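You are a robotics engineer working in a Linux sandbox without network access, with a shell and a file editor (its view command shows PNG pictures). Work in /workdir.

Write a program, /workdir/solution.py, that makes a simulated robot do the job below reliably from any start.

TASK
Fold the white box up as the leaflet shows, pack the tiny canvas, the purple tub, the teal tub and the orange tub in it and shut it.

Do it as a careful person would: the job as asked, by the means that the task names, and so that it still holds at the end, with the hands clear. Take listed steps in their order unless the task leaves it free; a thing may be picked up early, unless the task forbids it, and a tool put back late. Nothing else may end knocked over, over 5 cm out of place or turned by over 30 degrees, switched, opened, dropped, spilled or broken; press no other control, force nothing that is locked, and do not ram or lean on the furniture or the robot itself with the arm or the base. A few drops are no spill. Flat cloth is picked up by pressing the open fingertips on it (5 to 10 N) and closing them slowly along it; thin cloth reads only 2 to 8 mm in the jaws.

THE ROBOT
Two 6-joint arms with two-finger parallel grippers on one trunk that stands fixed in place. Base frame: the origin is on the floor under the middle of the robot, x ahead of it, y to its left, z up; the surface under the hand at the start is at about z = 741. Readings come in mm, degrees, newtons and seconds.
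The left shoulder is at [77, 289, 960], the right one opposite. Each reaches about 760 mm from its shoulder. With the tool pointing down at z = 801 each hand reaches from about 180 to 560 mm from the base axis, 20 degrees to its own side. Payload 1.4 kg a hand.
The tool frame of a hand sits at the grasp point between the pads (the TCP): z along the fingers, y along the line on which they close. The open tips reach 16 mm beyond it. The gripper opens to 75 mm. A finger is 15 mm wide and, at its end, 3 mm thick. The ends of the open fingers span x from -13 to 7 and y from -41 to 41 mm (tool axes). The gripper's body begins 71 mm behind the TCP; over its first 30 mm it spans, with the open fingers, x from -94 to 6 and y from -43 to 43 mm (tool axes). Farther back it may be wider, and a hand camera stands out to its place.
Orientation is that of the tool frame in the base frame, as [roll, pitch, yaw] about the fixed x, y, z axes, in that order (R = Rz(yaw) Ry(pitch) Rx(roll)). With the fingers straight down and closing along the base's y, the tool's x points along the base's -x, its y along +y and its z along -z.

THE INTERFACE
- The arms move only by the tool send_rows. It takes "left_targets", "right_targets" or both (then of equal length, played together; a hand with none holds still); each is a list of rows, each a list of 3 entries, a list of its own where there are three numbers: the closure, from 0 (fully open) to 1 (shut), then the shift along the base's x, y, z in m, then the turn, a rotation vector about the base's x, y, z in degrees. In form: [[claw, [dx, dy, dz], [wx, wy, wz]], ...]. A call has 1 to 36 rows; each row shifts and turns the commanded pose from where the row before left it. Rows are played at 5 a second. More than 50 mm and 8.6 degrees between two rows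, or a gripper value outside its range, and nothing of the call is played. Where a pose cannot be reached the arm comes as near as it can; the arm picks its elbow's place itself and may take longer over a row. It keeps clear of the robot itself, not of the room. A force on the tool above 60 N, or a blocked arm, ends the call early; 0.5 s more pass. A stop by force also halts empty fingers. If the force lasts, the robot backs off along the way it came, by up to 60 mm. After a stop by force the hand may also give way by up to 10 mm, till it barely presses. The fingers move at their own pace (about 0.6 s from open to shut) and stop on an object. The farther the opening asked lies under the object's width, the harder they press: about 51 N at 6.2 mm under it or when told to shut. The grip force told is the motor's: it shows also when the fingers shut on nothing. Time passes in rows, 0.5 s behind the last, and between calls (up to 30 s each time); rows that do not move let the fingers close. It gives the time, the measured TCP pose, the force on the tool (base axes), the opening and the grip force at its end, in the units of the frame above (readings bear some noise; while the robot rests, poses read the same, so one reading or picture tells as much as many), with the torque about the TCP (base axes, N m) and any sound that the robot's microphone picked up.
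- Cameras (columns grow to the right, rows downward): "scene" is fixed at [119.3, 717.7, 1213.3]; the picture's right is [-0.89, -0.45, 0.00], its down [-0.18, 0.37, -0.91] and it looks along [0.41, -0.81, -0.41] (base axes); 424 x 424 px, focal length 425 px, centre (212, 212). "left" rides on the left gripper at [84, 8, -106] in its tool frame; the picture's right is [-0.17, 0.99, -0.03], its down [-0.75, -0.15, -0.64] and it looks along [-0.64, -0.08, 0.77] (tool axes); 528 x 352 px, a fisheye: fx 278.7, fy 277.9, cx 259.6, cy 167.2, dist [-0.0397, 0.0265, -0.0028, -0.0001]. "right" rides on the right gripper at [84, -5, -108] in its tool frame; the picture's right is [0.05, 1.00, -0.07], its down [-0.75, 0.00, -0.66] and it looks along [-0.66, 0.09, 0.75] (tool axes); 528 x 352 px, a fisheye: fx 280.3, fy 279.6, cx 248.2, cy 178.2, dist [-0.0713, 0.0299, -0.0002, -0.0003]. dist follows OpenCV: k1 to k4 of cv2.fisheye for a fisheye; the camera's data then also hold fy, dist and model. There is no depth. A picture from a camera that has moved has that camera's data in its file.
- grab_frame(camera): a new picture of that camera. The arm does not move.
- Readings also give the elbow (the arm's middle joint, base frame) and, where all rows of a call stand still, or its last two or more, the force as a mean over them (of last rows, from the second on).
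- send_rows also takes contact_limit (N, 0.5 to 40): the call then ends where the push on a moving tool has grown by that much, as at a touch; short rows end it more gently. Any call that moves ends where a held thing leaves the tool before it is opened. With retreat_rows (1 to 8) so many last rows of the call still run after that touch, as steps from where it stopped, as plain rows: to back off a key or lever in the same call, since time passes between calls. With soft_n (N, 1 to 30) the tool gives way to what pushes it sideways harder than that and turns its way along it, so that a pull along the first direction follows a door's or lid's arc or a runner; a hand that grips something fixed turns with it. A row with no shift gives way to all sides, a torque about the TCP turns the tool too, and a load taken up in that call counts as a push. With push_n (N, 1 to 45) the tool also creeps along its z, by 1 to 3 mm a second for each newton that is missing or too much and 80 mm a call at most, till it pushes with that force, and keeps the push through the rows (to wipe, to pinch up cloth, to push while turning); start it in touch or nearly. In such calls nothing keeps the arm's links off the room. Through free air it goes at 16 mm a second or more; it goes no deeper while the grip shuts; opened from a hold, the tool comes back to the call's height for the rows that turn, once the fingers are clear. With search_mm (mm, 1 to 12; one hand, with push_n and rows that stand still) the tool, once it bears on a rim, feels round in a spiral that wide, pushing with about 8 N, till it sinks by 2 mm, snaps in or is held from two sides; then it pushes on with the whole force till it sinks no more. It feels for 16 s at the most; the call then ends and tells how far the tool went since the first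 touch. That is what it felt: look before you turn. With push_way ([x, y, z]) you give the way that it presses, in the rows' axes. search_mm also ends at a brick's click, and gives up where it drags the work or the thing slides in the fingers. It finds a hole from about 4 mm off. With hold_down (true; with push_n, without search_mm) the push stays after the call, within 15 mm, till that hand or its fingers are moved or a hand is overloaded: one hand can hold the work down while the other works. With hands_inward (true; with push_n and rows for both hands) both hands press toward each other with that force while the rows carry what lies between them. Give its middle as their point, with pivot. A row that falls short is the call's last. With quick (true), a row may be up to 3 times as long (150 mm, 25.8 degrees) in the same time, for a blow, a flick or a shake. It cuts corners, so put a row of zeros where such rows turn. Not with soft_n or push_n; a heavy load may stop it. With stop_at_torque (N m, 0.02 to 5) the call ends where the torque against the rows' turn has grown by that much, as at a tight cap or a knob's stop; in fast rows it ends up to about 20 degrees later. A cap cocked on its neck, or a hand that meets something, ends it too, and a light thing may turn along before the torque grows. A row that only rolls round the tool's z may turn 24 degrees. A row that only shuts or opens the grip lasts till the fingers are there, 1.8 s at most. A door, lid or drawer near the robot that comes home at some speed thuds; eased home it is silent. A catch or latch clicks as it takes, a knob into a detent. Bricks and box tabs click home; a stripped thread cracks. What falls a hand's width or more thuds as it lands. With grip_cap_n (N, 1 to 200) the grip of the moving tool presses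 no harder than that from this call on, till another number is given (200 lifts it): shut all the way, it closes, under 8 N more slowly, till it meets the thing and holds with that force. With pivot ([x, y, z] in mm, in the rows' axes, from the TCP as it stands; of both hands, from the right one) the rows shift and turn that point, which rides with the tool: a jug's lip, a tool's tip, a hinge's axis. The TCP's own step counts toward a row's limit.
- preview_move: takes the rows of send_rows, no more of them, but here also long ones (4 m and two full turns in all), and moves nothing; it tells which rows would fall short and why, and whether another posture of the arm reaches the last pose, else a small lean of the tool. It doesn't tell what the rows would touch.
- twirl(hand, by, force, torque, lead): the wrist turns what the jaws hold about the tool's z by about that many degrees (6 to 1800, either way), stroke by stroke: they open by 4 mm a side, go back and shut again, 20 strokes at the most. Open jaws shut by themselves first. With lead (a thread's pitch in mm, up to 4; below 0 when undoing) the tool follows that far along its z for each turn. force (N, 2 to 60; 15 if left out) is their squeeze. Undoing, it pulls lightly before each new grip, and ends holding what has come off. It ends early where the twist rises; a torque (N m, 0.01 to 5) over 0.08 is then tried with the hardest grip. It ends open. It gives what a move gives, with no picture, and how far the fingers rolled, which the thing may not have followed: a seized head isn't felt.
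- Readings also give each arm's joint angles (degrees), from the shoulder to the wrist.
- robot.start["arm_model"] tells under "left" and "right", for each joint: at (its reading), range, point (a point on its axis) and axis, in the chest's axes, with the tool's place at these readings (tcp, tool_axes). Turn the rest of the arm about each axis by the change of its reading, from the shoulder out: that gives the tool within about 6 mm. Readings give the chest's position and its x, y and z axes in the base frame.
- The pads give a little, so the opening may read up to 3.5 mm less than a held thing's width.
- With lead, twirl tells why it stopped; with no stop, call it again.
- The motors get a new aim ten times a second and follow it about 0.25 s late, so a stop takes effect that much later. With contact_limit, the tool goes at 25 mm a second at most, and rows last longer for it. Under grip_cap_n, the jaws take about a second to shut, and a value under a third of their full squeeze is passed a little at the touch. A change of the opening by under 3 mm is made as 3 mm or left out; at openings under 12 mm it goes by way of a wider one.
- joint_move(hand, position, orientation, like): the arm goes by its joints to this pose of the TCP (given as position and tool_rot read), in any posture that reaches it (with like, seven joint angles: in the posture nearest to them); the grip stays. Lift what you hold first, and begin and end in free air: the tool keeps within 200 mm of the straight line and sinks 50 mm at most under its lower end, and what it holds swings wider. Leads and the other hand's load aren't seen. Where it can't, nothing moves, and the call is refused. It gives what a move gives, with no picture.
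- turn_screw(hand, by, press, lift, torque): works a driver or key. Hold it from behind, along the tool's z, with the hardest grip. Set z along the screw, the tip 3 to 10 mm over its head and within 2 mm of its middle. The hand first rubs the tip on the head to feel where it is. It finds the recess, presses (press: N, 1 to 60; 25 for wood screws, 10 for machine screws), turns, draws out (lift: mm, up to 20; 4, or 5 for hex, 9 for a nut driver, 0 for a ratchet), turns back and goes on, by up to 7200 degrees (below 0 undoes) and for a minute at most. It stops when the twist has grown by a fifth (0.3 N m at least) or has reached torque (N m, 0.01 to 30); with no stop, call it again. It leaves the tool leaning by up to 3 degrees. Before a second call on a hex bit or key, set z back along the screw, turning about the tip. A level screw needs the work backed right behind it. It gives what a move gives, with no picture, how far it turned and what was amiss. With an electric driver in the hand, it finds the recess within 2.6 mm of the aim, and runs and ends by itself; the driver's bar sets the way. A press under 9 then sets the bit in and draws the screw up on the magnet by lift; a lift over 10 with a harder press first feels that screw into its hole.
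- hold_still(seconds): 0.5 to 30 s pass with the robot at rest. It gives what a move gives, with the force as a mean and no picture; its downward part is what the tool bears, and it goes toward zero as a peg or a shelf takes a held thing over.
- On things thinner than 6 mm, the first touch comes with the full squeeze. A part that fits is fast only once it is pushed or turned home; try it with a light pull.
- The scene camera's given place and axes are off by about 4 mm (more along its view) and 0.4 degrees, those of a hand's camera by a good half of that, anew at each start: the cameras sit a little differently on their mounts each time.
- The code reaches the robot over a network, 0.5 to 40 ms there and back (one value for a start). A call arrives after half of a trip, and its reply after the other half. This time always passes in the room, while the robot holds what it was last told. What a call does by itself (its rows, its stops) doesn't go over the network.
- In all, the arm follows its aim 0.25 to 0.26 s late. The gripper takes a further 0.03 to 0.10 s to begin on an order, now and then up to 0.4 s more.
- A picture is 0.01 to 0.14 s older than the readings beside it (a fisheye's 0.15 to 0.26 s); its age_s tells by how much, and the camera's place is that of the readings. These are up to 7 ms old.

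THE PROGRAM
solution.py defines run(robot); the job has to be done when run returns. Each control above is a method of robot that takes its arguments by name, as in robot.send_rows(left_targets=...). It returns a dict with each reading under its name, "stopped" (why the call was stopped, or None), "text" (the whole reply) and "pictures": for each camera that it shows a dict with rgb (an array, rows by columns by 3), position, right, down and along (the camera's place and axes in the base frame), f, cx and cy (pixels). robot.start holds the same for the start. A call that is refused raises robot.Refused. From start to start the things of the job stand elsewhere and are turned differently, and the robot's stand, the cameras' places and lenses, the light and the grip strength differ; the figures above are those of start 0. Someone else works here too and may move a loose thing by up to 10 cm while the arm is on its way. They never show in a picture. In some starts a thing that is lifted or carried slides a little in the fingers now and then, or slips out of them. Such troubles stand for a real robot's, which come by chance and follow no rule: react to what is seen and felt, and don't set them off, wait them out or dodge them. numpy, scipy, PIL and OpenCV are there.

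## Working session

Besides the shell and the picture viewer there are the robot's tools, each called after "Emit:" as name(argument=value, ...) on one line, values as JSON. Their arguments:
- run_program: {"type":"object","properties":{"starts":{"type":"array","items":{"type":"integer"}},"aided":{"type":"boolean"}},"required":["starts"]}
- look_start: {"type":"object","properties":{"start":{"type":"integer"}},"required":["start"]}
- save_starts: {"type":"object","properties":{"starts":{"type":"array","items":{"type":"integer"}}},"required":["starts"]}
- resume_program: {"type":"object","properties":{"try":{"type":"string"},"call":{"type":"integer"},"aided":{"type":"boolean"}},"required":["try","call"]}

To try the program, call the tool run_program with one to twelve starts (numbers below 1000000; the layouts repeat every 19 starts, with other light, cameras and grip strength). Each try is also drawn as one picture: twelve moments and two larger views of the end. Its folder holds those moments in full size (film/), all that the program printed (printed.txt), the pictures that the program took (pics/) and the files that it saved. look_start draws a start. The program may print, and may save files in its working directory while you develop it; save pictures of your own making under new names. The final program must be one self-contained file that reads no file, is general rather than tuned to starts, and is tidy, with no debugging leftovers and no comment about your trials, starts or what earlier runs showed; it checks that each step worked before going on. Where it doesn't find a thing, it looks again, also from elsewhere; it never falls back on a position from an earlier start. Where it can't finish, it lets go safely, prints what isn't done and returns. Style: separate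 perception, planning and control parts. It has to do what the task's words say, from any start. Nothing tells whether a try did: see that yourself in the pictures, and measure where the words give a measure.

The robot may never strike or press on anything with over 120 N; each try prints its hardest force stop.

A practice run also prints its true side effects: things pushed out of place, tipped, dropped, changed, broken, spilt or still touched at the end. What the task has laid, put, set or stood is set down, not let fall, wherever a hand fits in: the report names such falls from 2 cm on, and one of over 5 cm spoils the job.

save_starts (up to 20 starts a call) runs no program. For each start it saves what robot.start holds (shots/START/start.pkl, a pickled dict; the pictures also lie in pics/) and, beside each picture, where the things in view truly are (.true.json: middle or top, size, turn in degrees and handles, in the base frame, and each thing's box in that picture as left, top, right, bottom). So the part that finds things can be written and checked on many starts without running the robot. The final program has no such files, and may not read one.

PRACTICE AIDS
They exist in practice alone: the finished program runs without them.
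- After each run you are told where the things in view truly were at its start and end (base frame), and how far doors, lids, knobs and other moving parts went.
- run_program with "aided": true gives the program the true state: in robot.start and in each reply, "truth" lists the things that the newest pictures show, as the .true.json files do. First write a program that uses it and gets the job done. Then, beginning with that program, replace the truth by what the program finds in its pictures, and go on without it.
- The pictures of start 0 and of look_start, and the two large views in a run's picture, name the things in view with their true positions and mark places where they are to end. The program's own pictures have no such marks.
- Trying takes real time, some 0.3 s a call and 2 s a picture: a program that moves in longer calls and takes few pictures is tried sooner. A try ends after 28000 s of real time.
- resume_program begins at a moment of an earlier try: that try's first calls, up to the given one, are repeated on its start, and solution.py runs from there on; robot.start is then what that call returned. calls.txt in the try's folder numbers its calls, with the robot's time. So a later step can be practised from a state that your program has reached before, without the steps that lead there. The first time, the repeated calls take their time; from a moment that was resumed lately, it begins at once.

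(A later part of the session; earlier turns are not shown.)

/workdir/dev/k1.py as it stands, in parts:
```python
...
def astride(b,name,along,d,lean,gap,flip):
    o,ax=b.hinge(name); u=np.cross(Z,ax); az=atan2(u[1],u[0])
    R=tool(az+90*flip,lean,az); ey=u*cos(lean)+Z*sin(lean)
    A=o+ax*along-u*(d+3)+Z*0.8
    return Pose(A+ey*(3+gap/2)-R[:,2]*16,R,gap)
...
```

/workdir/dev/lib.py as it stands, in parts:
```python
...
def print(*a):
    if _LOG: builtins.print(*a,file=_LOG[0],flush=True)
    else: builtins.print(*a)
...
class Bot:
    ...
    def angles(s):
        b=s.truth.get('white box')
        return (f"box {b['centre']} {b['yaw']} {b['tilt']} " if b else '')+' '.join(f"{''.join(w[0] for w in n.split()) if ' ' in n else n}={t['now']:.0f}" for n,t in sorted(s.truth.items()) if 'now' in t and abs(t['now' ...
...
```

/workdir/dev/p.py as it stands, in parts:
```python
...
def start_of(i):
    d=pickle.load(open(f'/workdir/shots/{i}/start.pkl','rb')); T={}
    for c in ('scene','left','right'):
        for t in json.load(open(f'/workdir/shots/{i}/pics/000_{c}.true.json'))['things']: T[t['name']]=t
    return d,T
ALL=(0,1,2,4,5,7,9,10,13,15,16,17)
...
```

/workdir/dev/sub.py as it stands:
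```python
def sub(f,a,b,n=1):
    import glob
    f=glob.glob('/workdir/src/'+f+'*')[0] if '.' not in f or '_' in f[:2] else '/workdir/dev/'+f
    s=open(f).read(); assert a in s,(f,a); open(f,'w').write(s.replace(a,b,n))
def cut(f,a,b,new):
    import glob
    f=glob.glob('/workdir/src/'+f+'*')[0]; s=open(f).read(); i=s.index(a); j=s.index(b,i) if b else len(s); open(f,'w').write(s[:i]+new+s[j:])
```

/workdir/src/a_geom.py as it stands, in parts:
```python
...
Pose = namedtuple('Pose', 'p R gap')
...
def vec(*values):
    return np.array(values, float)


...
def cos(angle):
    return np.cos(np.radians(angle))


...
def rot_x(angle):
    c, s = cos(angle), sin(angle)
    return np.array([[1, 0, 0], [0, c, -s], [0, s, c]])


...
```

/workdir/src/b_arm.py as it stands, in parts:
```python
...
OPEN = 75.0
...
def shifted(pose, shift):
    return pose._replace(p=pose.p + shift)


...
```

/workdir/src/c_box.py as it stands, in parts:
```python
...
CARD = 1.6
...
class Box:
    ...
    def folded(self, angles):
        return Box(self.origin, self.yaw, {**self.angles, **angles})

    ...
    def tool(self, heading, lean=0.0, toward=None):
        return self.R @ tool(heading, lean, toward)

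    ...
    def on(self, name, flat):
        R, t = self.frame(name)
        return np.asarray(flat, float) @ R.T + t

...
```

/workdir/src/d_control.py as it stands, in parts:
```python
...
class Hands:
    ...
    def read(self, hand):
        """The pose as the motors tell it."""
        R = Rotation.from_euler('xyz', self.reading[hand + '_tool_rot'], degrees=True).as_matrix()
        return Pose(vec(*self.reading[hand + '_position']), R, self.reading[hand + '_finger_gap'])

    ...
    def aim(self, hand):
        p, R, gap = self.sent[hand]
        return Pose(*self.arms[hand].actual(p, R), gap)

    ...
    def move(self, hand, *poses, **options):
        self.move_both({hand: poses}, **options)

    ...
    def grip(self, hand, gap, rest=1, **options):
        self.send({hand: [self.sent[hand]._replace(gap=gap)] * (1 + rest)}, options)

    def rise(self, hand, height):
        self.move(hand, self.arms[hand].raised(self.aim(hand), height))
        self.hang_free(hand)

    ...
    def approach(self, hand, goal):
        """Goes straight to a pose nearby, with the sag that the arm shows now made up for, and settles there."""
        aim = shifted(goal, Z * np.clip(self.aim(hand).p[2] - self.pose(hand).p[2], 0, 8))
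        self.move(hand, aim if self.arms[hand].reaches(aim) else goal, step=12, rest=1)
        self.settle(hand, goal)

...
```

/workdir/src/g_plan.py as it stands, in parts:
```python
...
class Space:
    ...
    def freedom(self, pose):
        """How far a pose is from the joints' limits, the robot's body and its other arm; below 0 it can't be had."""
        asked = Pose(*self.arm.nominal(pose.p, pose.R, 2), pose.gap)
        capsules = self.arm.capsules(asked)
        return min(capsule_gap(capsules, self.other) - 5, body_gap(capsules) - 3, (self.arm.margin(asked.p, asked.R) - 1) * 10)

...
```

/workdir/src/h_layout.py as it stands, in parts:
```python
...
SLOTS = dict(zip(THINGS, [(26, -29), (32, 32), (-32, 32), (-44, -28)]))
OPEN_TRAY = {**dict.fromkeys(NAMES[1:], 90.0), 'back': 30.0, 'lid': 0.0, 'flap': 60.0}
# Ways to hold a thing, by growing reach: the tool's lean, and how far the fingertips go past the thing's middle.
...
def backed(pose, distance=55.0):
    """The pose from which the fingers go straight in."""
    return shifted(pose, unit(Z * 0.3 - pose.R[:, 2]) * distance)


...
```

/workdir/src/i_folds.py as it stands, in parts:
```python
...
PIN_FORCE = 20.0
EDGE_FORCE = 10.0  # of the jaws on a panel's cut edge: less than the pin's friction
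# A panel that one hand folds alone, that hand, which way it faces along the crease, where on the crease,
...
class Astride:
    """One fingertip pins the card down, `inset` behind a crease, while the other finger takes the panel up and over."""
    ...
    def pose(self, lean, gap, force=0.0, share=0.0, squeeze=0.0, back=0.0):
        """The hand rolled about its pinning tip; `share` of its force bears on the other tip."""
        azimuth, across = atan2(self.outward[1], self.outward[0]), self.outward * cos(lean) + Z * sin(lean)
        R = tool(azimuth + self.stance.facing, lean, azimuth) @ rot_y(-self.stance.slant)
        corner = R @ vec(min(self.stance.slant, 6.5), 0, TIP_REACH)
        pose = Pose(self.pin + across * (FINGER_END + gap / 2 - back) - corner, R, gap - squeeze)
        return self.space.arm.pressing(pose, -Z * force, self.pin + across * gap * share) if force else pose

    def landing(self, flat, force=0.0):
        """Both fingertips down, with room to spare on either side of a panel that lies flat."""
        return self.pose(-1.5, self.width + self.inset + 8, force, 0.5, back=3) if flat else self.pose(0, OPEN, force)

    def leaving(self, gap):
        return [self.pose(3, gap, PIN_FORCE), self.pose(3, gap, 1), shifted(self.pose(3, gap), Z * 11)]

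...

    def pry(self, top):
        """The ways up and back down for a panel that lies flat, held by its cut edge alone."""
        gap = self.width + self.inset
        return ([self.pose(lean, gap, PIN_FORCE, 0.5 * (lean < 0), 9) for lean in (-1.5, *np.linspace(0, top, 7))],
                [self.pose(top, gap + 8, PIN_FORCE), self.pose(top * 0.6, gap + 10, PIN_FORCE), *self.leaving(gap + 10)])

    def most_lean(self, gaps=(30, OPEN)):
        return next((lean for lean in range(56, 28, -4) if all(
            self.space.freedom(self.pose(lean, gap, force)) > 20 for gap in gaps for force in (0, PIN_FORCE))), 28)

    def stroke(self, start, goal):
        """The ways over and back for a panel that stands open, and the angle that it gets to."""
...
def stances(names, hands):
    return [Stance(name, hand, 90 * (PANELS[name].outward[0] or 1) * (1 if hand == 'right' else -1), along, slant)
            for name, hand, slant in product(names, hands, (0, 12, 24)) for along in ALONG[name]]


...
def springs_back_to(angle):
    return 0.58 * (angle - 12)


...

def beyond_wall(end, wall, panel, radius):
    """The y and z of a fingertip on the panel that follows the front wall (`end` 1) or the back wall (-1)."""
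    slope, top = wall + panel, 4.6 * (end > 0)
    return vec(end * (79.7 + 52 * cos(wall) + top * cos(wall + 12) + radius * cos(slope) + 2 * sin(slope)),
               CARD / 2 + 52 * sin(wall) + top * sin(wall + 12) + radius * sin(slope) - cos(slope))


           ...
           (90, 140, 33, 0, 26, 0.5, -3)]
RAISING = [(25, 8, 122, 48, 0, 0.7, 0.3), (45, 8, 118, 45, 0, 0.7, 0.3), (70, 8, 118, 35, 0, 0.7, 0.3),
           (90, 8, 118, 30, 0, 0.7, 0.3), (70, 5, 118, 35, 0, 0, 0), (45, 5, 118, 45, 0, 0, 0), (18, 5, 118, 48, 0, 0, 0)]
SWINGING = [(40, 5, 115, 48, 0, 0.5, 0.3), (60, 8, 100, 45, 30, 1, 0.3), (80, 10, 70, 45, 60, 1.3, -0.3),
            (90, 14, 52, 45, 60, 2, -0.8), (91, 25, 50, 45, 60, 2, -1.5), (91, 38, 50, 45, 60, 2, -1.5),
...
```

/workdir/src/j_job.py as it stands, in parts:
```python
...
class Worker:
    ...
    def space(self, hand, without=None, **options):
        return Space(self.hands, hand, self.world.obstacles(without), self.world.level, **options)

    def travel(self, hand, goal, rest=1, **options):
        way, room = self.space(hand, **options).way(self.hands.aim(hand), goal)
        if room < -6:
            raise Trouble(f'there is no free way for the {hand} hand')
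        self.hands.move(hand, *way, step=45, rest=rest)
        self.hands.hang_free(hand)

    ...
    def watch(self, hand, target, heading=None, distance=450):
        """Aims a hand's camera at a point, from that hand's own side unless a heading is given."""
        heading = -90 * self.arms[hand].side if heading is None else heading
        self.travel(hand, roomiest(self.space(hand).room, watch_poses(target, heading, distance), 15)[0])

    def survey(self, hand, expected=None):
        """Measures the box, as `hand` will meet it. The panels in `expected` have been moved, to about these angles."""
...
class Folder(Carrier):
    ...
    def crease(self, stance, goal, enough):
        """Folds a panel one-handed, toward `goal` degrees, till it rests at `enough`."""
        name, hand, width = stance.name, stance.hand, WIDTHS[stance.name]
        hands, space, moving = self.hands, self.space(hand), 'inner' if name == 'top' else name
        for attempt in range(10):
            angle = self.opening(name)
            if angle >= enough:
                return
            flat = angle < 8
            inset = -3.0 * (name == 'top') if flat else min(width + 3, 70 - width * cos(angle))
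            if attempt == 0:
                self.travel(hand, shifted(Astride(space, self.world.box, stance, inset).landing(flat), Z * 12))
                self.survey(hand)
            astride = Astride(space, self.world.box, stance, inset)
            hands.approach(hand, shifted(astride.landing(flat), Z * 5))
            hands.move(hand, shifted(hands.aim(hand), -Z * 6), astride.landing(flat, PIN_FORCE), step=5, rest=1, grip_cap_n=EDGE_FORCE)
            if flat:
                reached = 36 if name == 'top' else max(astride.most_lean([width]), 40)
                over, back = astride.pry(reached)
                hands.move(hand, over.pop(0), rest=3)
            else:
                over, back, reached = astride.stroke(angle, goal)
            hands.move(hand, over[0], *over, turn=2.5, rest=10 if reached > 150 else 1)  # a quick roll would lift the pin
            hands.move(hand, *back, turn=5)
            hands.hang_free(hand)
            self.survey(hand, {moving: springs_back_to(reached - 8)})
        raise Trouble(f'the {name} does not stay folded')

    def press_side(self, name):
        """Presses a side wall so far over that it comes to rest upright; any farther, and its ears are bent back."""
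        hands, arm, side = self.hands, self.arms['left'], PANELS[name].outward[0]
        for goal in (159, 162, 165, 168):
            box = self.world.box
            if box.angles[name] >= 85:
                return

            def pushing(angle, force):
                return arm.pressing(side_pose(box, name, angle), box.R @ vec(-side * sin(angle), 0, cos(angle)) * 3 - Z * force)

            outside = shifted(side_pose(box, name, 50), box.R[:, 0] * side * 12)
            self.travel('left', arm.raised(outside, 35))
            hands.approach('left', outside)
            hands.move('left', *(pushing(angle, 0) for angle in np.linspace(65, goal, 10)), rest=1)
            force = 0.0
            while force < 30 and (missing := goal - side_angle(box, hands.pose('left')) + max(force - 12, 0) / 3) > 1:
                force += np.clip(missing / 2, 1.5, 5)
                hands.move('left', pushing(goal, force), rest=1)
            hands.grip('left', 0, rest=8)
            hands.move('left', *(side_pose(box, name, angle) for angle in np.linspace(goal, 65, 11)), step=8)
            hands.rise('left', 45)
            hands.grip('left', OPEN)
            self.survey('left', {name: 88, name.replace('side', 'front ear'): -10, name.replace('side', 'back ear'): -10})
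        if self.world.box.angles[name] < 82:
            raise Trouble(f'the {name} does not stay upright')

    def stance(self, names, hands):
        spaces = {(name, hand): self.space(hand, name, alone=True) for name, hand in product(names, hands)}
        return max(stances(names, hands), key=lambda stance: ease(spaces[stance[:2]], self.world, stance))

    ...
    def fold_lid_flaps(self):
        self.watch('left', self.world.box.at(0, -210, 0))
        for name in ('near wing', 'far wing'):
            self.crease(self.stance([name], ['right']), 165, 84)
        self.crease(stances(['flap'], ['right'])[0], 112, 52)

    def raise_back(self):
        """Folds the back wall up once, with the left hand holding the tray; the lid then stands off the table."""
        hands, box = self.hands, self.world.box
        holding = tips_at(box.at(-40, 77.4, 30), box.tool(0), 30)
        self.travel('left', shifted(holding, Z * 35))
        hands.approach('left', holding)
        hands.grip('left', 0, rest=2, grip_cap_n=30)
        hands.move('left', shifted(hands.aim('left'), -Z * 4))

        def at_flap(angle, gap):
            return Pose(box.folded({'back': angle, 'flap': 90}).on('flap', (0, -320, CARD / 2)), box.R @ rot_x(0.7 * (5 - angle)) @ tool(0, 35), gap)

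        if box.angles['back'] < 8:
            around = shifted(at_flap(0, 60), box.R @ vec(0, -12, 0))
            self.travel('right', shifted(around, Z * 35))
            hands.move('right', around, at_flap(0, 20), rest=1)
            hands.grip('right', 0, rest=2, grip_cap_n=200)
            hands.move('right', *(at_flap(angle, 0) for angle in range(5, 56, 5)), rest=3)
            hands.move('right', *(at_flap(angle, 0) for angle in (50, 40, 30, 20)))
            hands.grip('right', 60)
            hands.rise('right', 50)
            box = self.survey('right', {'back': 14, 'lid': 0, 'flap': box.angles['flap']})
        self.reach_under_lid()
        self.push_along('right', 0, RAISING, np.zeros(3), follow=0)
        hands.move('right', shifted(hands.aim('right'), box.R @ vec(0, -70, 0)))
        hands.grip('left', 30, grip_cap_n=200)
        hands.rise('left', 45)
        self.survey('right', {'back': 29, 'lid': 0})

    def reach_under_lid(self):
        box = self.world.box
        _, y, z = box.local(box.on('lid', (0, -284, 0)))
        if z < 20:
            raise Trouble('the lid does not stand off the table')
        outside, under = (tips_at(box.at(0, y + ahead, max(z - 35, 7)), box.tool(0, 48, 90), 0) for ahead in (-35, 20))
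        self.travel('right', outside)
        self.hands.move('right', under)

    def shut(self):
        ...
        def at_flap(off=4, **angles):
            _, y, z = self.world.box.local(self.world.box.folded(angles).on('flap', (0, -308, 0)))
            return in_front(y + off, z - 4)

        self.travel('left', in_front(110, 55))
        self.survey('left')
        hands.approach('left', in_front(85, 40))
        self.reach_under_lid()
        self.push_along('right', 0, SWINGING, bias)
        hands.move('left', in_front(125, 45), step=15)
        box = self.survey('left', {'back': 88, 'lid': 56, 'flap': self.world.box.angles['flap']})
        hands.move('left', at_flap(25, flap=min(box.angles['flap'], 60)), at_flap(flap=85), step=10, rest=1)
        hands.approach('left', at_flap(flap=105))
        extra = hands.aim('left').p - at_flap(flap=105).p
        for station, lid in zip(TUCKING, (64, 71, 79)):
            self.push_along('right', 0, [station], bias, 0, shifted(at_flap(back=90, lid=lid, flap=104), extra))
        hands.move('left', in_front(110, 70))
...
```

```bash
cd /workdir/dev; ./tr 64 4 471 500 | cut -c1-90; ./tr 64 4 636 650 | cut -c1-90; cat x1.py x2.py | cut -c1-330
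```

```text
#472 travel l -40,60,66 -40,93,66 g30.0/30 f0 F0,0,0 
#473 approach l -39,59,31 -39,92,31 g30.0/30 f0 F0,1,0 
#474 settle l -39,59,29 -39,92,29 g30.0/30 f0 F0,0,0 
#475 raise_back l -39,70,29 -39,79,29 g6.0/0 f31 F0,0,0 
#476 raise_back l -39,71,28 -39,80,28 g6.0/0 f30 F-1,1,8 
#477 travel r 10,-328,63 10,-265,67 g60.0/60 f0 F0,0,2 
#478 raise_back r 12,-309,29 12,-259,32 g47.1/20 f1 F0,0,-1 
#479 raise_back r 12,-287,30 g0.9/0 f50 F0,-1,0 
#480 raise_back r 13,-174,182 g0.9/0 f50 F0,-1,0 
#481 raise_back r 12,-265,99 g1.2/0 f50 F1,0,1 
#482 raise_back r 11,-293,103 11,-231,91 g60.3/60 f0 F0,0,0 
#483 rise r 11,-292,151 11,-230,139 g60.3/60 f0 F0,0,-1 
#487 travel r 2,-317,9 g0.0/0 f38 F-1,1,1 
#488 reach_under_lid r 1,-261,7 g0.0/0 f38 F1,0,0 
#489 push_along r 1,-234,86 g0.0/0 f39 F0,1,-2 
#490 push_along r 2,-192,129 g0.0/0 f39 F0,0,0 
#491 push_along r 2,-127,163 g0.0/0 f38 F0,-1,-2 
#492 push_along r 2,-70,171 g0.0/0 f39 F0,-2,1 
#493 push_along r 3,-132,162 g0.0/0 f39 F2,0,1 
#494 push_along r 2,-189,142 g0.0/0 f39 F3,-5,12 
#495 push_along r 1,-253,57 g0.0/0 f38 F0,-9,4 
#496 raise_back r 2,-314,59 g0.0/0 f38 F-2,0,1 
#497 raise_back l -39,63,26 -39,97,26 g30.6/30 f0 F0,1,2 
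#498 rise l -38,63,67 -38,97,68 g30.6/30 f0 F-1,0,-1 
#638 approach l -35,81,41 27,81,40 g59.7/60 f1 F-2,4,2 
#639 settle l -33,83,41 28,83,40 g59.7/60 f1 F-3,2,1 
#640 settle l -32,84,40 30,84,38 g60.0/60 f1 F-4,1,1 
#641 travel r -1,-306,39 g0.0/0 f36 F0,-1,1 
#642 reach_under_lid r -2,-251,38 g0.0/0 f36 F2,-1,-2 
#643 push_along r -0,-207,110 g0.0/0 f35 F0,-1,0 
#644 push_along r -2,-167,116 -2,-144,139 g30.0/30 f0 F0,0,0 
#645 push_along r -1,-138,75 -1,-93,119 g60.0/60 f0 F-2,-3,1 
#646 push_along r -1,-112,60 -1,-68,104 g60.0/60 f0 F-1,-1,1 
#647 push_along r -1,-103,53 -1,-59,97 g60.0/60 f0 F0,-2,2 
#648 push_along r -2,-98,45 -1,-52,89 g60.0/60 f0 F0,-5,4 
#649 push_along r -3,-92,39 -1,-46,81 g60.0/60 f0 F0,-10,10 
#650 shut l -31,120,46 31,120,45 g59.7/60 f0 F0,1,0 
START=11; RESUME=(52,507)
def main(d,H):
    d.only=['back','lid','flap']
    b=d.look(); h=Rr; arm=H.arms[h]
    def P(t,lean,gap,F=(0,0)):
        R=b.tool(0,lean,90); c=b.at(*t); return arm.pressing(Pose(c-R@vec(0,gap/2+1.5,16),R,gap),b.R@vec(0,*F),c)
    def go(bk,l,r,lean,gap,F,left=None,servo=.6):
        t=lid_T(bk,l,r,2); H.move_both({h:[P(t+bias,lean,gap,F)],**({L:[left]} if left else {})},step=10,rest=1); p=H.pose(h); err=t-b.local(p.p+p.R@vec(0,p.gap/2+1.5,16)); bias[:]=np.clip(bias+servo*err,-8,8)
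        d.look(Rr,L,tag=f'{bk,l} err {err} Fz {H.force(h)[2]}')
        if H.force(h)[2]>25 or d.r.tilt>15: raise Trouble('jam')
    def Q(y,z,lean=45):
        R=b.tool(-90,lean,-90); return Pose(b.at(0,y,z)-R[:,2]*16,R,60)
    def T(f,r=24,off=4,**k):
        q=b.local(d.r.box.folded({'flap':f,**k}).on('flap',(0,-283.8-r,0))); return Q(q[1]+off,q[2]-4)
    p=H.aim(h); bias=b.local(p.p)-b.local(P(lid_T(91,52,50,2),45,60,(1.5,-2)).p); log(bias)
    H.move(L,Q(125,45),T(60,off=25),T(85),step=10,rest=1); d.look(Rr,L,tag='tuck'); t=T(105); H.move(L,t,rest=1); H.settle(L,t,within=1.5); d.say(L,'tuck'); d.look(Rr,L,tag='tuck'); bl=H.aim(L).p-t.p
    go(92,62,50,35,54,(3,-1),shifted(T(104,back=89,lid=64),bl),0); go(92,71,50,30,54,(3,-2),shifted(T(104,back=90,lid=71),bl),0); go(91,80,50,25,54,(3,-2),shifted(T(104,back=90,lid=79),bl),0); H.move(L,Q(110,70)); d.look(L,tag='out'); go(91,86,50,20,54,(1,-4)); go(91,91,50,15,53,(1,-8))
    H.move(h,H.aim(h),rest=25)
    H.grip(h,75); unpress(H,h,30); d.look(h,L,tag='30'); H.move(h,shifted(H.aim(h),vec(0,-60,110)),rest=25); d.look(h,L,'scene',tag='rest'); d.r.hold_still(seconds=20); d.look(h,L,'scene',tag='rest')
START=11; RESUME=(29,285)
def main(d,H):
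    d.only=['far side','far front ear','near side','near front ear']
    h=L; arm=H.arms[h]; hold(d,H,Rr,-165)
    for s,F in ((-1,25),(1,25)):
        b=d.look(); R=b.tool(-90,8 if s<0 else 0,0)
        def P(a,r=42,off=4): return tips_at(b.at(s*(86+r*cos(a)+off*sin(a)),25,r*sin(a)+.8-1*cos(a)),R,0)
        hop(H,h,P(65),b.origin[2]+100); H.move(h,*[arm.pressing(P(a),b.R@vec(-s*sin(a),0,cos(a))*3) for a in np.linspace(75,140,8)],rest=1)
        for k in range(2): H.move(h,arm.pressing(H.pose(h)._replace(gap=0),b.R@vec(-s*.2,0,-1)*F),step=5,rest=3)
        d.look(h,Rr,tag=f'F {F} {H.force(h)} {tipof(H.pose(h),b)}')
        H.move(h,H.pose(h)._replace(gap=0),step=5); H.move(h,*[P(a) for a in np.linspace(140,65,10)],shifted(P(65),Z*50)); d.look(h,Rr,tag='rest')
    d.only=['top','inner']; unpress(H,Rr)
    a=lift(d,H,'top',top=46,dd=-3)+12*DRY; H.move(L,shifted(H.aim(L),Z*50))
    d.only=[n for n in PANELS if 'side' in n or 'back' in n]
    hold(d,H,L,110,10); ear(d,H,'far back ear',Rr,1,165); ear(d,H,'near back ear',Rr,-1,165); unpress(H,L)
    d.only=[n for n in PANELS if 'side' in n or 'front' in n]+['top','inner']
    hold(d,H,Rr,-165); ear(d,H,'far front ear',L,1,158); ear(d,H,'near front ear',L,-1,158); unpress(H,Rr)
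    hold(d,H,Rr,-38,15,-10); front(d,H); unpress(H,Rr); pinch_front(d,H)
    d.only=None; d.look('scene',L,Rr)
```

```bash
cd /workdir/dev; cat x4.py | cut -c1-300 | tail -22; grep -h "back=\|back " ../runs/052_start11/log.txt ../runs/044_start11/log.txt | cut -c1-150 | head -30
```

```text
    o=shifted(G(0,40),Z*35); hop(H,h,o,o.p[2]+30); H.move(h,G(0,40),rest=1); H.grip(h,0,rest=2); H.move(h,*[G(a,0) for a in range(5,56,5)],rest=3); d.look(h,tag='lifted')
    H.move(h,*[G(a,0) for a in (50,40,30,20)]); H.grip(h,40); H.move(h,shifted(H.aim(h),Z*50)); b=d.look(h,'scene',tag='rest'); a0,l0=b.angles['back']+14*DRY,b.angles['lid']
    e=lid_T(a0,l0,152); e[2]=max(6,e[2]-25); st=lid_P(H,b,e+vec(0,-20,0),48); hop(H,h,st,st.p[2]+90); H.move(h,lid_P(H,b,e+vec(0,20,0),48))
    for bk,l,r,lean in ((25,8,122,48),(45,8,118,45),(70,8,118,35),(90,8,118,30)):
        H.move(h,lid_P(H,b,lid_T(bk,l,r),lean,(.7,.3)),step=15,rest=1); d.look(h,tag=f'{bk,l}')
    H.move(h,*[lid_P(H,b,lid_T(bk,5,118),lean) for bk,lean in ((70,35),(45,45),(20,48))],step=15,rest=3); d.look(h,tag='rest')
    shut(d,H)
def shut(d,H):
    b=d.look(); h=Rr; arm=H.arms[h]; bias=np.zeros(3)
    def P(t,lean,gap,F=(0,0)):
        R=b.tool(0,lean,90); c=b.at(*t); return arm.pressing(Pose(c-R@vec(0,gap/2+1.5,16),R,gap),b.R@vec(0,*F),c)
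    def go(bk,l,r,lean,gap,F):
        t=lid_T(bk,l,r,2); H.move(h,P(t+bias,lean,gap,F),step=10,rest=1); p=H.pose(h); err=t-b.local(p.p+p.R@vec(0,p.gap/2+1.5,16)); bias[:]=np.clip(bias+.6*err,-8,8)
        d.look(Rr,L,tag=f'{bk,l} err {err} Fz {H.force(h)[2]}')
        if H.force(h)[2]>25: raise Trouble('jam')
    Q=lambda y,z:tips_at(b.at(0,y,z),b.tool(0,45,-90),0)
    for a in ((40,5,115,48,0,(.5,.3)),(60,8,100,45,30,(1,.3)),(80,10,70,45,60,(1.3,0)),(90,14,52,45,60,(2,-.3)),(91,25,50,45,60,(2,-1))): go(*a)
    H.grip(L,30); H.move(L,shifted(H.aim(L),Z*35)); H.move(L,Q(110,70),Q(84,42))
    for a in ((91,38,50,45,60,(2,-1.5)),(91,52,50,45,60,(1.5,-2)),(91,66,50,35,57,(1,-2))): go(*a)
    H.move(L,Q(110,50),Q(105,76),Q(67,76),step=10,rest=1); H.settle(L,Q(67,76),within=1.5); d.say(L,'tuck'); d.look(Rr,L,tag='tuck')
    go(91,76,50,27,55,(2,-3)); H.move(L,Q(110,80)); go(91,84,50,20,54,(1,-4)); go(91,91,50,15,53,(1,-8))
    H.grip(h,75); unpress(H,h,30); d.look(h,L,tag='30'); H.move(h,shifted(H.aim(h),vec(0,-60,110)),rest=25); d.look(h,L,'scene',tag='rest')
   [0 #500]  [357.9  84.5 747. ] 2.0 back=48 lid=48 flap=62 fw=90 nw=89 
   [2 #504] (70, 48) err [-0.8  2.7  2.2] Fz 1.8 [357.8  84.9 747. ] 1.9 back=65 lid=53 flap=62 fw=90 nw=89 
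   [4 #507] (91, 52) err [-0.7  0.8  1.4] Fz 0.9 [357.8  84.9 747. ] 1.9 back=84 lid=61 flap=62 nw=88 
   [6 #510] (91, 66) err [-0.5  0.2  0.4] Fz 1.3 [357.8  84.9 747. ] 1.9 back=87 lid=70 flap=78 fw=90 nw=88 
   [8 #514] tuck [357.9  82.8 747. ] 2.2 back=86 lid=75 flap=83 fw=90 nw=88 
   [10 #517] (91, 73) err [-0.3  2.8  2.9] Fz 1.0 [357.9  83.  747. ] 2.2 back=87 lid=82 flap=72 fw=90 nw=88 
   [12 #520] (91, 80) err [-0.7  3.9  3.2] Fz 2.4 [357.9  83.  747. ] 2.2 back=88 lid=88 flap=50 fw=90 nw=88 
   [13 #522] out [357.9  83.  747. ] 2.2 back=89 lid=86 flap=53 nw=88 
   [15 #525] (91, 86) err [-0.4  1.4  0.2] Fz 5.6 [358.   81.5 747. ] 2.2 back=90 lid=87 flap=39 nw=88 
   [17 #528] (91, 91) err [ 0.9  1.2 -1.2] Fz 14.6 [358.   81.7 747. ] 2.2 back=90 lid=88 flap=6 nw=88 
   [19 #533] 30 [358.   81.7 747. ] 2.2 back=87 lid=82 flap=38 nw=88 
   [22 #537] rest [354.3  91.9 747. ] 1.9 back=87 lid=82 flap=40 nw=88 
   [25 #541] rest [354.3  91.9 747. ] 1.9 back=87 lid=82 flap=40 nw=88 
   [16 #328] far back ear [370.8  64.6 747. ] 2.8 nbe=-8 
   [19 #337] near back ear [367.   62.6 747. ] 0.8 fs=91 fbe=88 ns=87 
```

```bash
cd /workdir/dev; cat > tc <<'E'
#!/bin/bash
awk -v a=$3 -v b=$4 '{n=substr($2,2)+0; if(n>=a&&n<=b&&$3~/crease/){$1="";$3="";$4="";$NF="";print}}' ../runs/$(printf %03d $1)_start$2/trace.txt | sed -E 's/ +/ /g' | uniq
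E
chmod +x tc; ./tc 64 2 29 32; echo; ./tc 64 4 34 37;  ./tc 64 4 109 109; ./tc 64 4 124 124; ./tc 64 4 136 136; echo; ./tc 64 0 29 29; ./tc 64 0 122 122; echo; ./tc 64 11 56 56;  ./tc 64 11 122 122
```

```text
 k29 -145.9,5.1,-0.9 -83.1,5.0,0.9 g59.8/60 f0 F-2,-1,28 
 k29 -141.8,5.5,-1.1 -83.8,5.2,1.2 g55.0/43 f6 F0,0,26 
 k29 -119.0,1.0,40.0 -89.7,1.1,6.7 g41.4/43 f0 F-5,1,13 
 k29 -150.9,1.3,17.1 -85.9,1.3,13.6 g62.1/62 f0 F1,0,-1 
 k32 -144.9,4.2,-1.0 -83.0,4.1,1.0 g58.9/60 f0 F-2,-1,26 
 k32 -138.4,5.2,-0.9 -84.4,5.0,1.3 g51.1/43 f12 F0,-1,27 
 k32 -119.6,1.6,45.1 -89.3,1.5,9.5 g43.7/43 f9 F-6,2,16 
 k32 -147.6,1.7,17.0 -83.1,1.4,13.4 g61.6/62 f0 F0,1,-1 

 k34 81.5,51.0,1.4 143.8,51.3,-0.6 g59.4/60 f0 F-3,0,28 
 k34 81.9,50.7,1.0 140.6,51.0,-1.0 g55.8/43 f8 F0,0,29 
 k34 87.3,51.8,5.4 113.1,52.0,43.4 g42.9/43 f0 F-3,0,24 
 k34 86.5,46.8,11.6 151.6,46.7,15.0 g62.1/62 f0 F1,0,0 
 k37 64.5,51.0,1.6 142.5,51.4,0.7 g75.0/75 f0 F-1,1,29 
 k37 71.8,53.2,4.2 102.8,53.1,45.0 g48.3/50 f0 F-1,3,28 
 k37 -17.8,-221.1,181.8 -82.1,-176.9,181.7 g75.0/75 f0 F2,1,1 
 k37 71.8,53.2,4.2 102.8,53.1,45.0 g48.3/50 f0 F-1,3,28 
 k37 64.7,47.5,8.0 142.7,47.6,10.1 g75.0/75 f0 F2,0,-1 
 k109 -81.6,-219.7,1.5 -137.3,-219.6,0.3 g52.8/53 f0 F-2,1,27 
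 k109 -81.9,-219.5,1.6 -136.2,-219.5,0.4 g51.3/36 f8 F-1,1,25 
 k109 -80.2,-217.8,2.6 -107.3,-218.0,31.2 g36.3/36 f0 F0,0,25 
 k109 -82.8,-217.6,14.2 -140.6,-217.4,17.2 g54.9/55 f0 F1,0,-2 
 k124 132.7,-226.4,-2.8 76.0,-226.6,-0.9 g53.7/53 f0 F3,1,24 
 k124 127.4,-227.3,-2.5 77.7,-227.3,-0.5 g46.8/36 f8 F1,1,24 
 k124 98.0,-226.7,31.1 76.0,-227.0,0.3 g34.8/36 f0 F3,1,18 
 k124 141.1,-226.3,14.8 83.0,-226.4,11.7 g55.2/55 f0 F4,0,-1 
 k136 -3.4,-336.6,-0.8 -3.4,-279.6,0.9 g54.0/53 f0 F-1,0,23 
 k136 -3.3,-334.4,-0.8 -3.3,-279.3,1.0 g52.2/36 f6 F-1,0,22 
 k136 10.4,-303.7,33.6 11.8,-282.5,2.7 g34.5/36 f0 F1,1,22 
 k136 0.1,-340.9,15.3 0.5,-283.1,12.5 g54.9/55 f0 F0,-1,-1 

 k29 76.1,38.3,-1.0 138.9,38.2,-3.3 g59.8/60 f0 F2,-1,23 
 k29 77.2,37.8,-1.0 135.9,37.9,-3.0 g55.7/43 f9 F1,-1,23 
 k29 76.7,38.1,1.2 102.6,37.8,38.2 g42.2/43 f0 F10,-2,15 
 k29 80.1,37.4,13.1 145.4,37.2,16.2 g62.4/62 f0 F2,-2,-1 
 k122 -3.3,-337.2,-0.9 -3.6,-280.4,0.7 g53.8/53 f0 F1,-1,24 
 k122 -3.5,-335.8,-1.1 -3.7,-280.1,0.7 g52.8/36 f10 F2,0,25 
 k122 9.8,-304.9,34.9 11.2,-283.4,3.4 g35.2/36 f0 F3,0,23 
 k122 -0.4,-339.7,14.1 -0.3,-281.4,11.0 g55.4/55 f0 F3,0,-1 

 k56 -145.1,42.3,0.7 -67.2,42.2,0.3 g74.9/75 f0 F1,-1,24 
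 k56 -108.3,41.1,41.1 -69.9,41.5,3.0 g51.2/53 f0 F-2,1,23 
 k56 37.3,-240.7,181.7 -40.7,-239.8,181.9 g75.0/75 f0 F1,0,1 
 k56 -108.3,41.1,41.1 -69.9,41.5,3.0 g51.2/53 f0 F-2,1,23 
 k56 -139.5,38.8,9.3 -61.5,37.4,8.3 g75.0/75 f0 F-1,1,0 
 k122 -3.2,-336.2,-0.1 -3.7,-279.2,1.3 g54.0/53 f0 F0,-1,21 
 k122 -3.3,-330.9,-0.1 -3.6,-280.3,1.5 g47.7/36 f12 F1,-1,20 
 k122 15.6,-304.0,36.1 18.1,-283.0,4.4 g35.1/36 f0 F4,1,22 
 k122 -0.4,-339.4,16.8 -0.1,-281.0,13.2 g55.6/55 f0 F0,0,0 
```

```bash
cd /workdir/dev; ./tc 64 2 41 44; grep " k41 " ../runs/064_start2/trace.txt | awk '{print $NF}' | tr '\n' ' '; echo; ./tc 61 2 24 24; python3 - <<'E'
from p import *
for i in ALL:
    d,T=start_of(i); print(T['white box'].get('size'),end=' ')
E
```

```text
 k41 -145.1,4.7,-0.8 -82.8,5.0,0.6 g59.3/60 f0 F-1,0,27 
 k41 -130.6,5.6,-1.1 -84.6,5.5,0.7 g43.0/43 f1 F0,0,26 
 k41 -116.2,1.5,40.1 -86.4,1.8,6.5 g41.9/43 f0 F-5,3,15 
 k41 -149.6,2.1,16.6 -84.6,1.8,13.1 g62.1/62 f0 F0,0,-1 
 k44 -145.3,4.1,-0.2 -83.2,4.2,1.3 g59.1/60 f0 F1,-2,26 
 k44 -135.0,4.0,-1.8 -85.6,3.6,0.1 g46.5/43 f7 F1,0,27 
 k44 -116.6,0.7,39.5 -87.0,0.8,6.4 g41.4/43 f0 F-5,2,14 
 k44 -150.3,0.4,17.0 -85.1,0.2,13.6 g62.3/62 f0 F1,0,-1 
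q25,15,0,141,19,93,-59 q25,17,0,141,18,92,-58 q25,18,0,140,17,93,-59 q13,57,0,85,79,78,-78 q24,16,0,137,26,91,-60 
 k24 -147.0,4.5,-1.3 -84.2,4.5,0.4 g59.8/60 f0 F-2,0,28 
 k24 -142.0,4.5,-1.9 -86.8,4.4,-0.3 g52.2/48 f23 F-1,0,27 
 k24 -128.0,2.1,37.8 -90.1,2.2,5.4 g46.9/48 f0 F-4,1,17 
 k24 -150.8,0.1,9.0 -85.8,0.2,5.3 g62.1/62 f0 F0,0,-1 
[172.0, 159.0, 2.0] [172.0, 159.0, 2.0] [172.0, 159.0, 2.0] [172.0, 159.0, 2.0] [172.0, 159.0, 2.0] [172.0, 159.0, 2.0] [172.0, 159.0, 2.0] [172.0, 159.0, 2.0] [172.0, 159.0, 2.0] [172.0, 159.0, 2.0] [172.0, 159.0, 2.0] [172.0, 159.0, 2.0] 
```

```bash
cd /workdir/dev && python3 - <<'E'
from sub import *
cut('i',"    def landing(","    def leaving",'''    def landing(self, flat, force=0.0, tilt=0.0):
        """Both fingertips down, well to either side of a panel that lies flat: as they close, the hand levels itself."""
        return self.pose(tilt - 2.5, self.width + self.inset + 16, force, 0.5, back=5) if flat else self.pose(0, OPEN, force)

    def catching(self, tilt):
        return self.pose(tilt - 2.5, self.width + self.inset, PIN_FORCE, 0.5, squeeze=5)

''')
cut('i',"    def pry(","    def most_lean",'''    def pry(self, top):
        """The ways up and back down for a panel that lies flat, held by its cut edge alone."""
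        gap = self.width + self.inset
        return ([self.pose(lean, gap - self.inset * (1 - cos(lean)), PIN_FORCE, squeeze=8) for lean in np.linspace(0, top, 7)],
                [self.pose(top, gap + 8, PIN_FORCE), self.pose(top * 0.6, gap + 10, PIN_FORCE), *self.leaving(gap + 10)])

''')
cut('j',"            astride = Astride(space, self.world.box, stance, inset)\n","            hands.move(hand, *back, turn=5)",'''            astride, tilt = Astride(space, self.world.box, stance, inset), (0, -2, 2)[attempt % 3]
            hands.approach(hand, shifted(astride.landing(flat, 0, tilt), Z * 6))
            hands.move(hand, shifted(hands.aim(hand), -Z * 7), astride.landing(flat, PIN_FORCE, tilt), step=5, rest=1)
            if flat:
                hands.move(hand, astride.catching(tilt), step=2, rest=3, grip_cap_n=2 * EDGE_FORCE)
                caught = Astride(space, self.world.box, stance, max(hands.read(hand).gap - width, inset))
                reached = 36 if name == 'top' else max(astride.most_lean([width]), 40)
                over, back = caught.pry(reached)
            else:
                over, back, reached = astride.stroke(angle, goal)
            # A quick roll would lift the pin.
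            hands.move(hand, over[0], *over, turn=2.5, rest=10 if reached > 150 else 1, grip_cap_n=EDGE_FORCE)
''')
sub('j',"hands.move(hand, *back, turn=5)","hands.move(hand, *back, turn=5, grip_cap_n=200)")
sub('i',"EDGE_FORCE = 10.0","EDGE_FORCE = 12.0")
sub('j',"(159, 162, 165, 168)","(152, 157, 161, 165)")
sub('j',"force += np.clip(missing / 2, 1.5, 5)","force += np.clip(missing / 3, 1.5, 4)")
sub('j',"""        for name in ('near wing', 'far wing'):
            self.crease(self.stance([name], ['right']), 165, 84)
        self.crease(stances(['flap'], ['right'])[0], 112, 52)
""","""        self.crease(stances(['flap'], ['right'])[0], 112, 52)
        for name in ('near wing', 'far wing'):
            self.crease(self.stance([name], ['right']), 165, 85)
""")
cut('j',"\n        def at_flap(angle, gap):","    def reach_under_lid",'''        first, space = vec(box.angles['back'], box.angles['lid']), self.space('right')
        top = vec(90, next((lid for lid in (-45, -52) if space.freedom(wing_pose(box, 90, lid)) > 10), -60))
        around = wing_pose(box, *first)._replace(gap=40)
        self.travel('right', backed(around, 55))
        hands.approach('right', around)
        hands.grip('right', 0, rest=3, grip_cap_n=200)
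        hands.move('right', *(wing_pose(box, *angles) for angles in np.linspace(first, top, 16)), rest=10)
        hands.move('right', *(wing_pose(box, *angles) for angles in np.linspace(top, (50, -springs_back_to(-top[1])), 8)))
        hands.grip('right', 40)
        hands.move('right', backed(hands.aim('right'), 55))
        hands.grip('right', OPEN)
        hands.grip('left', 30, grip_cap_n=200)
        hands.rise('left', 45)
        self.watch('left', box.origin)
        self.survey('right', {'back': 48, 'lid': -20})

''')
sub('j','''"""Folds the back wall up once, with the left hand holding the tray; the lid then stands off the table."""''','''"""Folds the back wall up by one of the lid's wings, with the left hand holding the tray."""''')
sub('i',"def beyond_wall",'''def wing_pose(box, back, lid):
    """The fingers shut on the near wing, close to the lid's crease."""
    at = box.folded({'back': back, 'lid': lid}).on('near wing', (-105, -180, CARD / 2))
    return Pose(at, box.R @ rot_x(-back - lid) @ tool(90, 30), 0)


def beyond_wall''')
cut('i',"RAISING =","SWINGING","")
sub('i',"SWINGING = [(40, 5, 115, 48, 0, 0.5, 0.3), (60, 8,","SWINGING = [(52, -6, 115, 48, 0, 0.5, 0.3), (62, 8,")
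sub('h',"'back': 30.0, 'lid': 0.0","'back': 48.0, 'lid': -18.0")
E
./dr | sed -E 's/\| (purp|teal|tiny|oran|\* [nf]s|\* top|\* fl|@)[^|]*//g'
```

```text
0 | calls | 314 | work 395,65,741 box 419,14,741 | * nw r -16 24 44 | * fw r 16 0 56 | END #314 t0 real 14
1 | calls | 313 | work 370,65,750 box 263,86,750 | * nw r -16 12 44 | * fw r 16 0 56 | END #313 t0 real 16
2 | calls | 292 | work 385,65,749 box 409,265,749 | * nw r -16 24 48 | * fw r 16 0 56 | END #292 t0 real 13
4 | calls | 316 | work 380,65,741 box 393,187,741 | * nw r -16 0 40 | * fw r 16 0 56 | END #316 t0 real 15
5 | calls | 306 | work 380,65,733 box 395,99,733 | * nw r -16 12 44 | * fw r 16 0 56 | END #306 t0 real 12
7 | calls | 317 | work 380,65,742 box 257,-149,742 | * nw r -16 0 40 | * fw r 16 0 56 | END #317 t0 real 14
9 | calls | 304 | work 395,65,745 box 419,12,745 | * nw r -16 12 40 | * fw r 16 0 56 | END #304 t0 real 12
10 | calls | 316 | work 395,65,733 box 406,57,733 | * nw r -16 24 44 | * fw r 16 0 56 | END #316 t0 real 12
13 | calls | 321 | work 380,65,737 box 336,-132,737 | * nw r -16 0 40 | * fw r 16 0 56 | END #321 t0 real 14
15 | calls | 326 | work 395,65,743 box 472,23,743 | * nw r -16 24 44 | * fw r 16 0 56 | END #326 t0 real 14
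16 | calls | 320 | work 370,65,743 box 272,103,743 | * nw r -16 12 44 | * fw r 16 0 56 | END #320 t0 real 17
17 | calls | 309 | work 380,65,737 box 394,122,737 | * nw r -16 0 40 | * fw r 16 0 56 | END #309 t0 real 13
```

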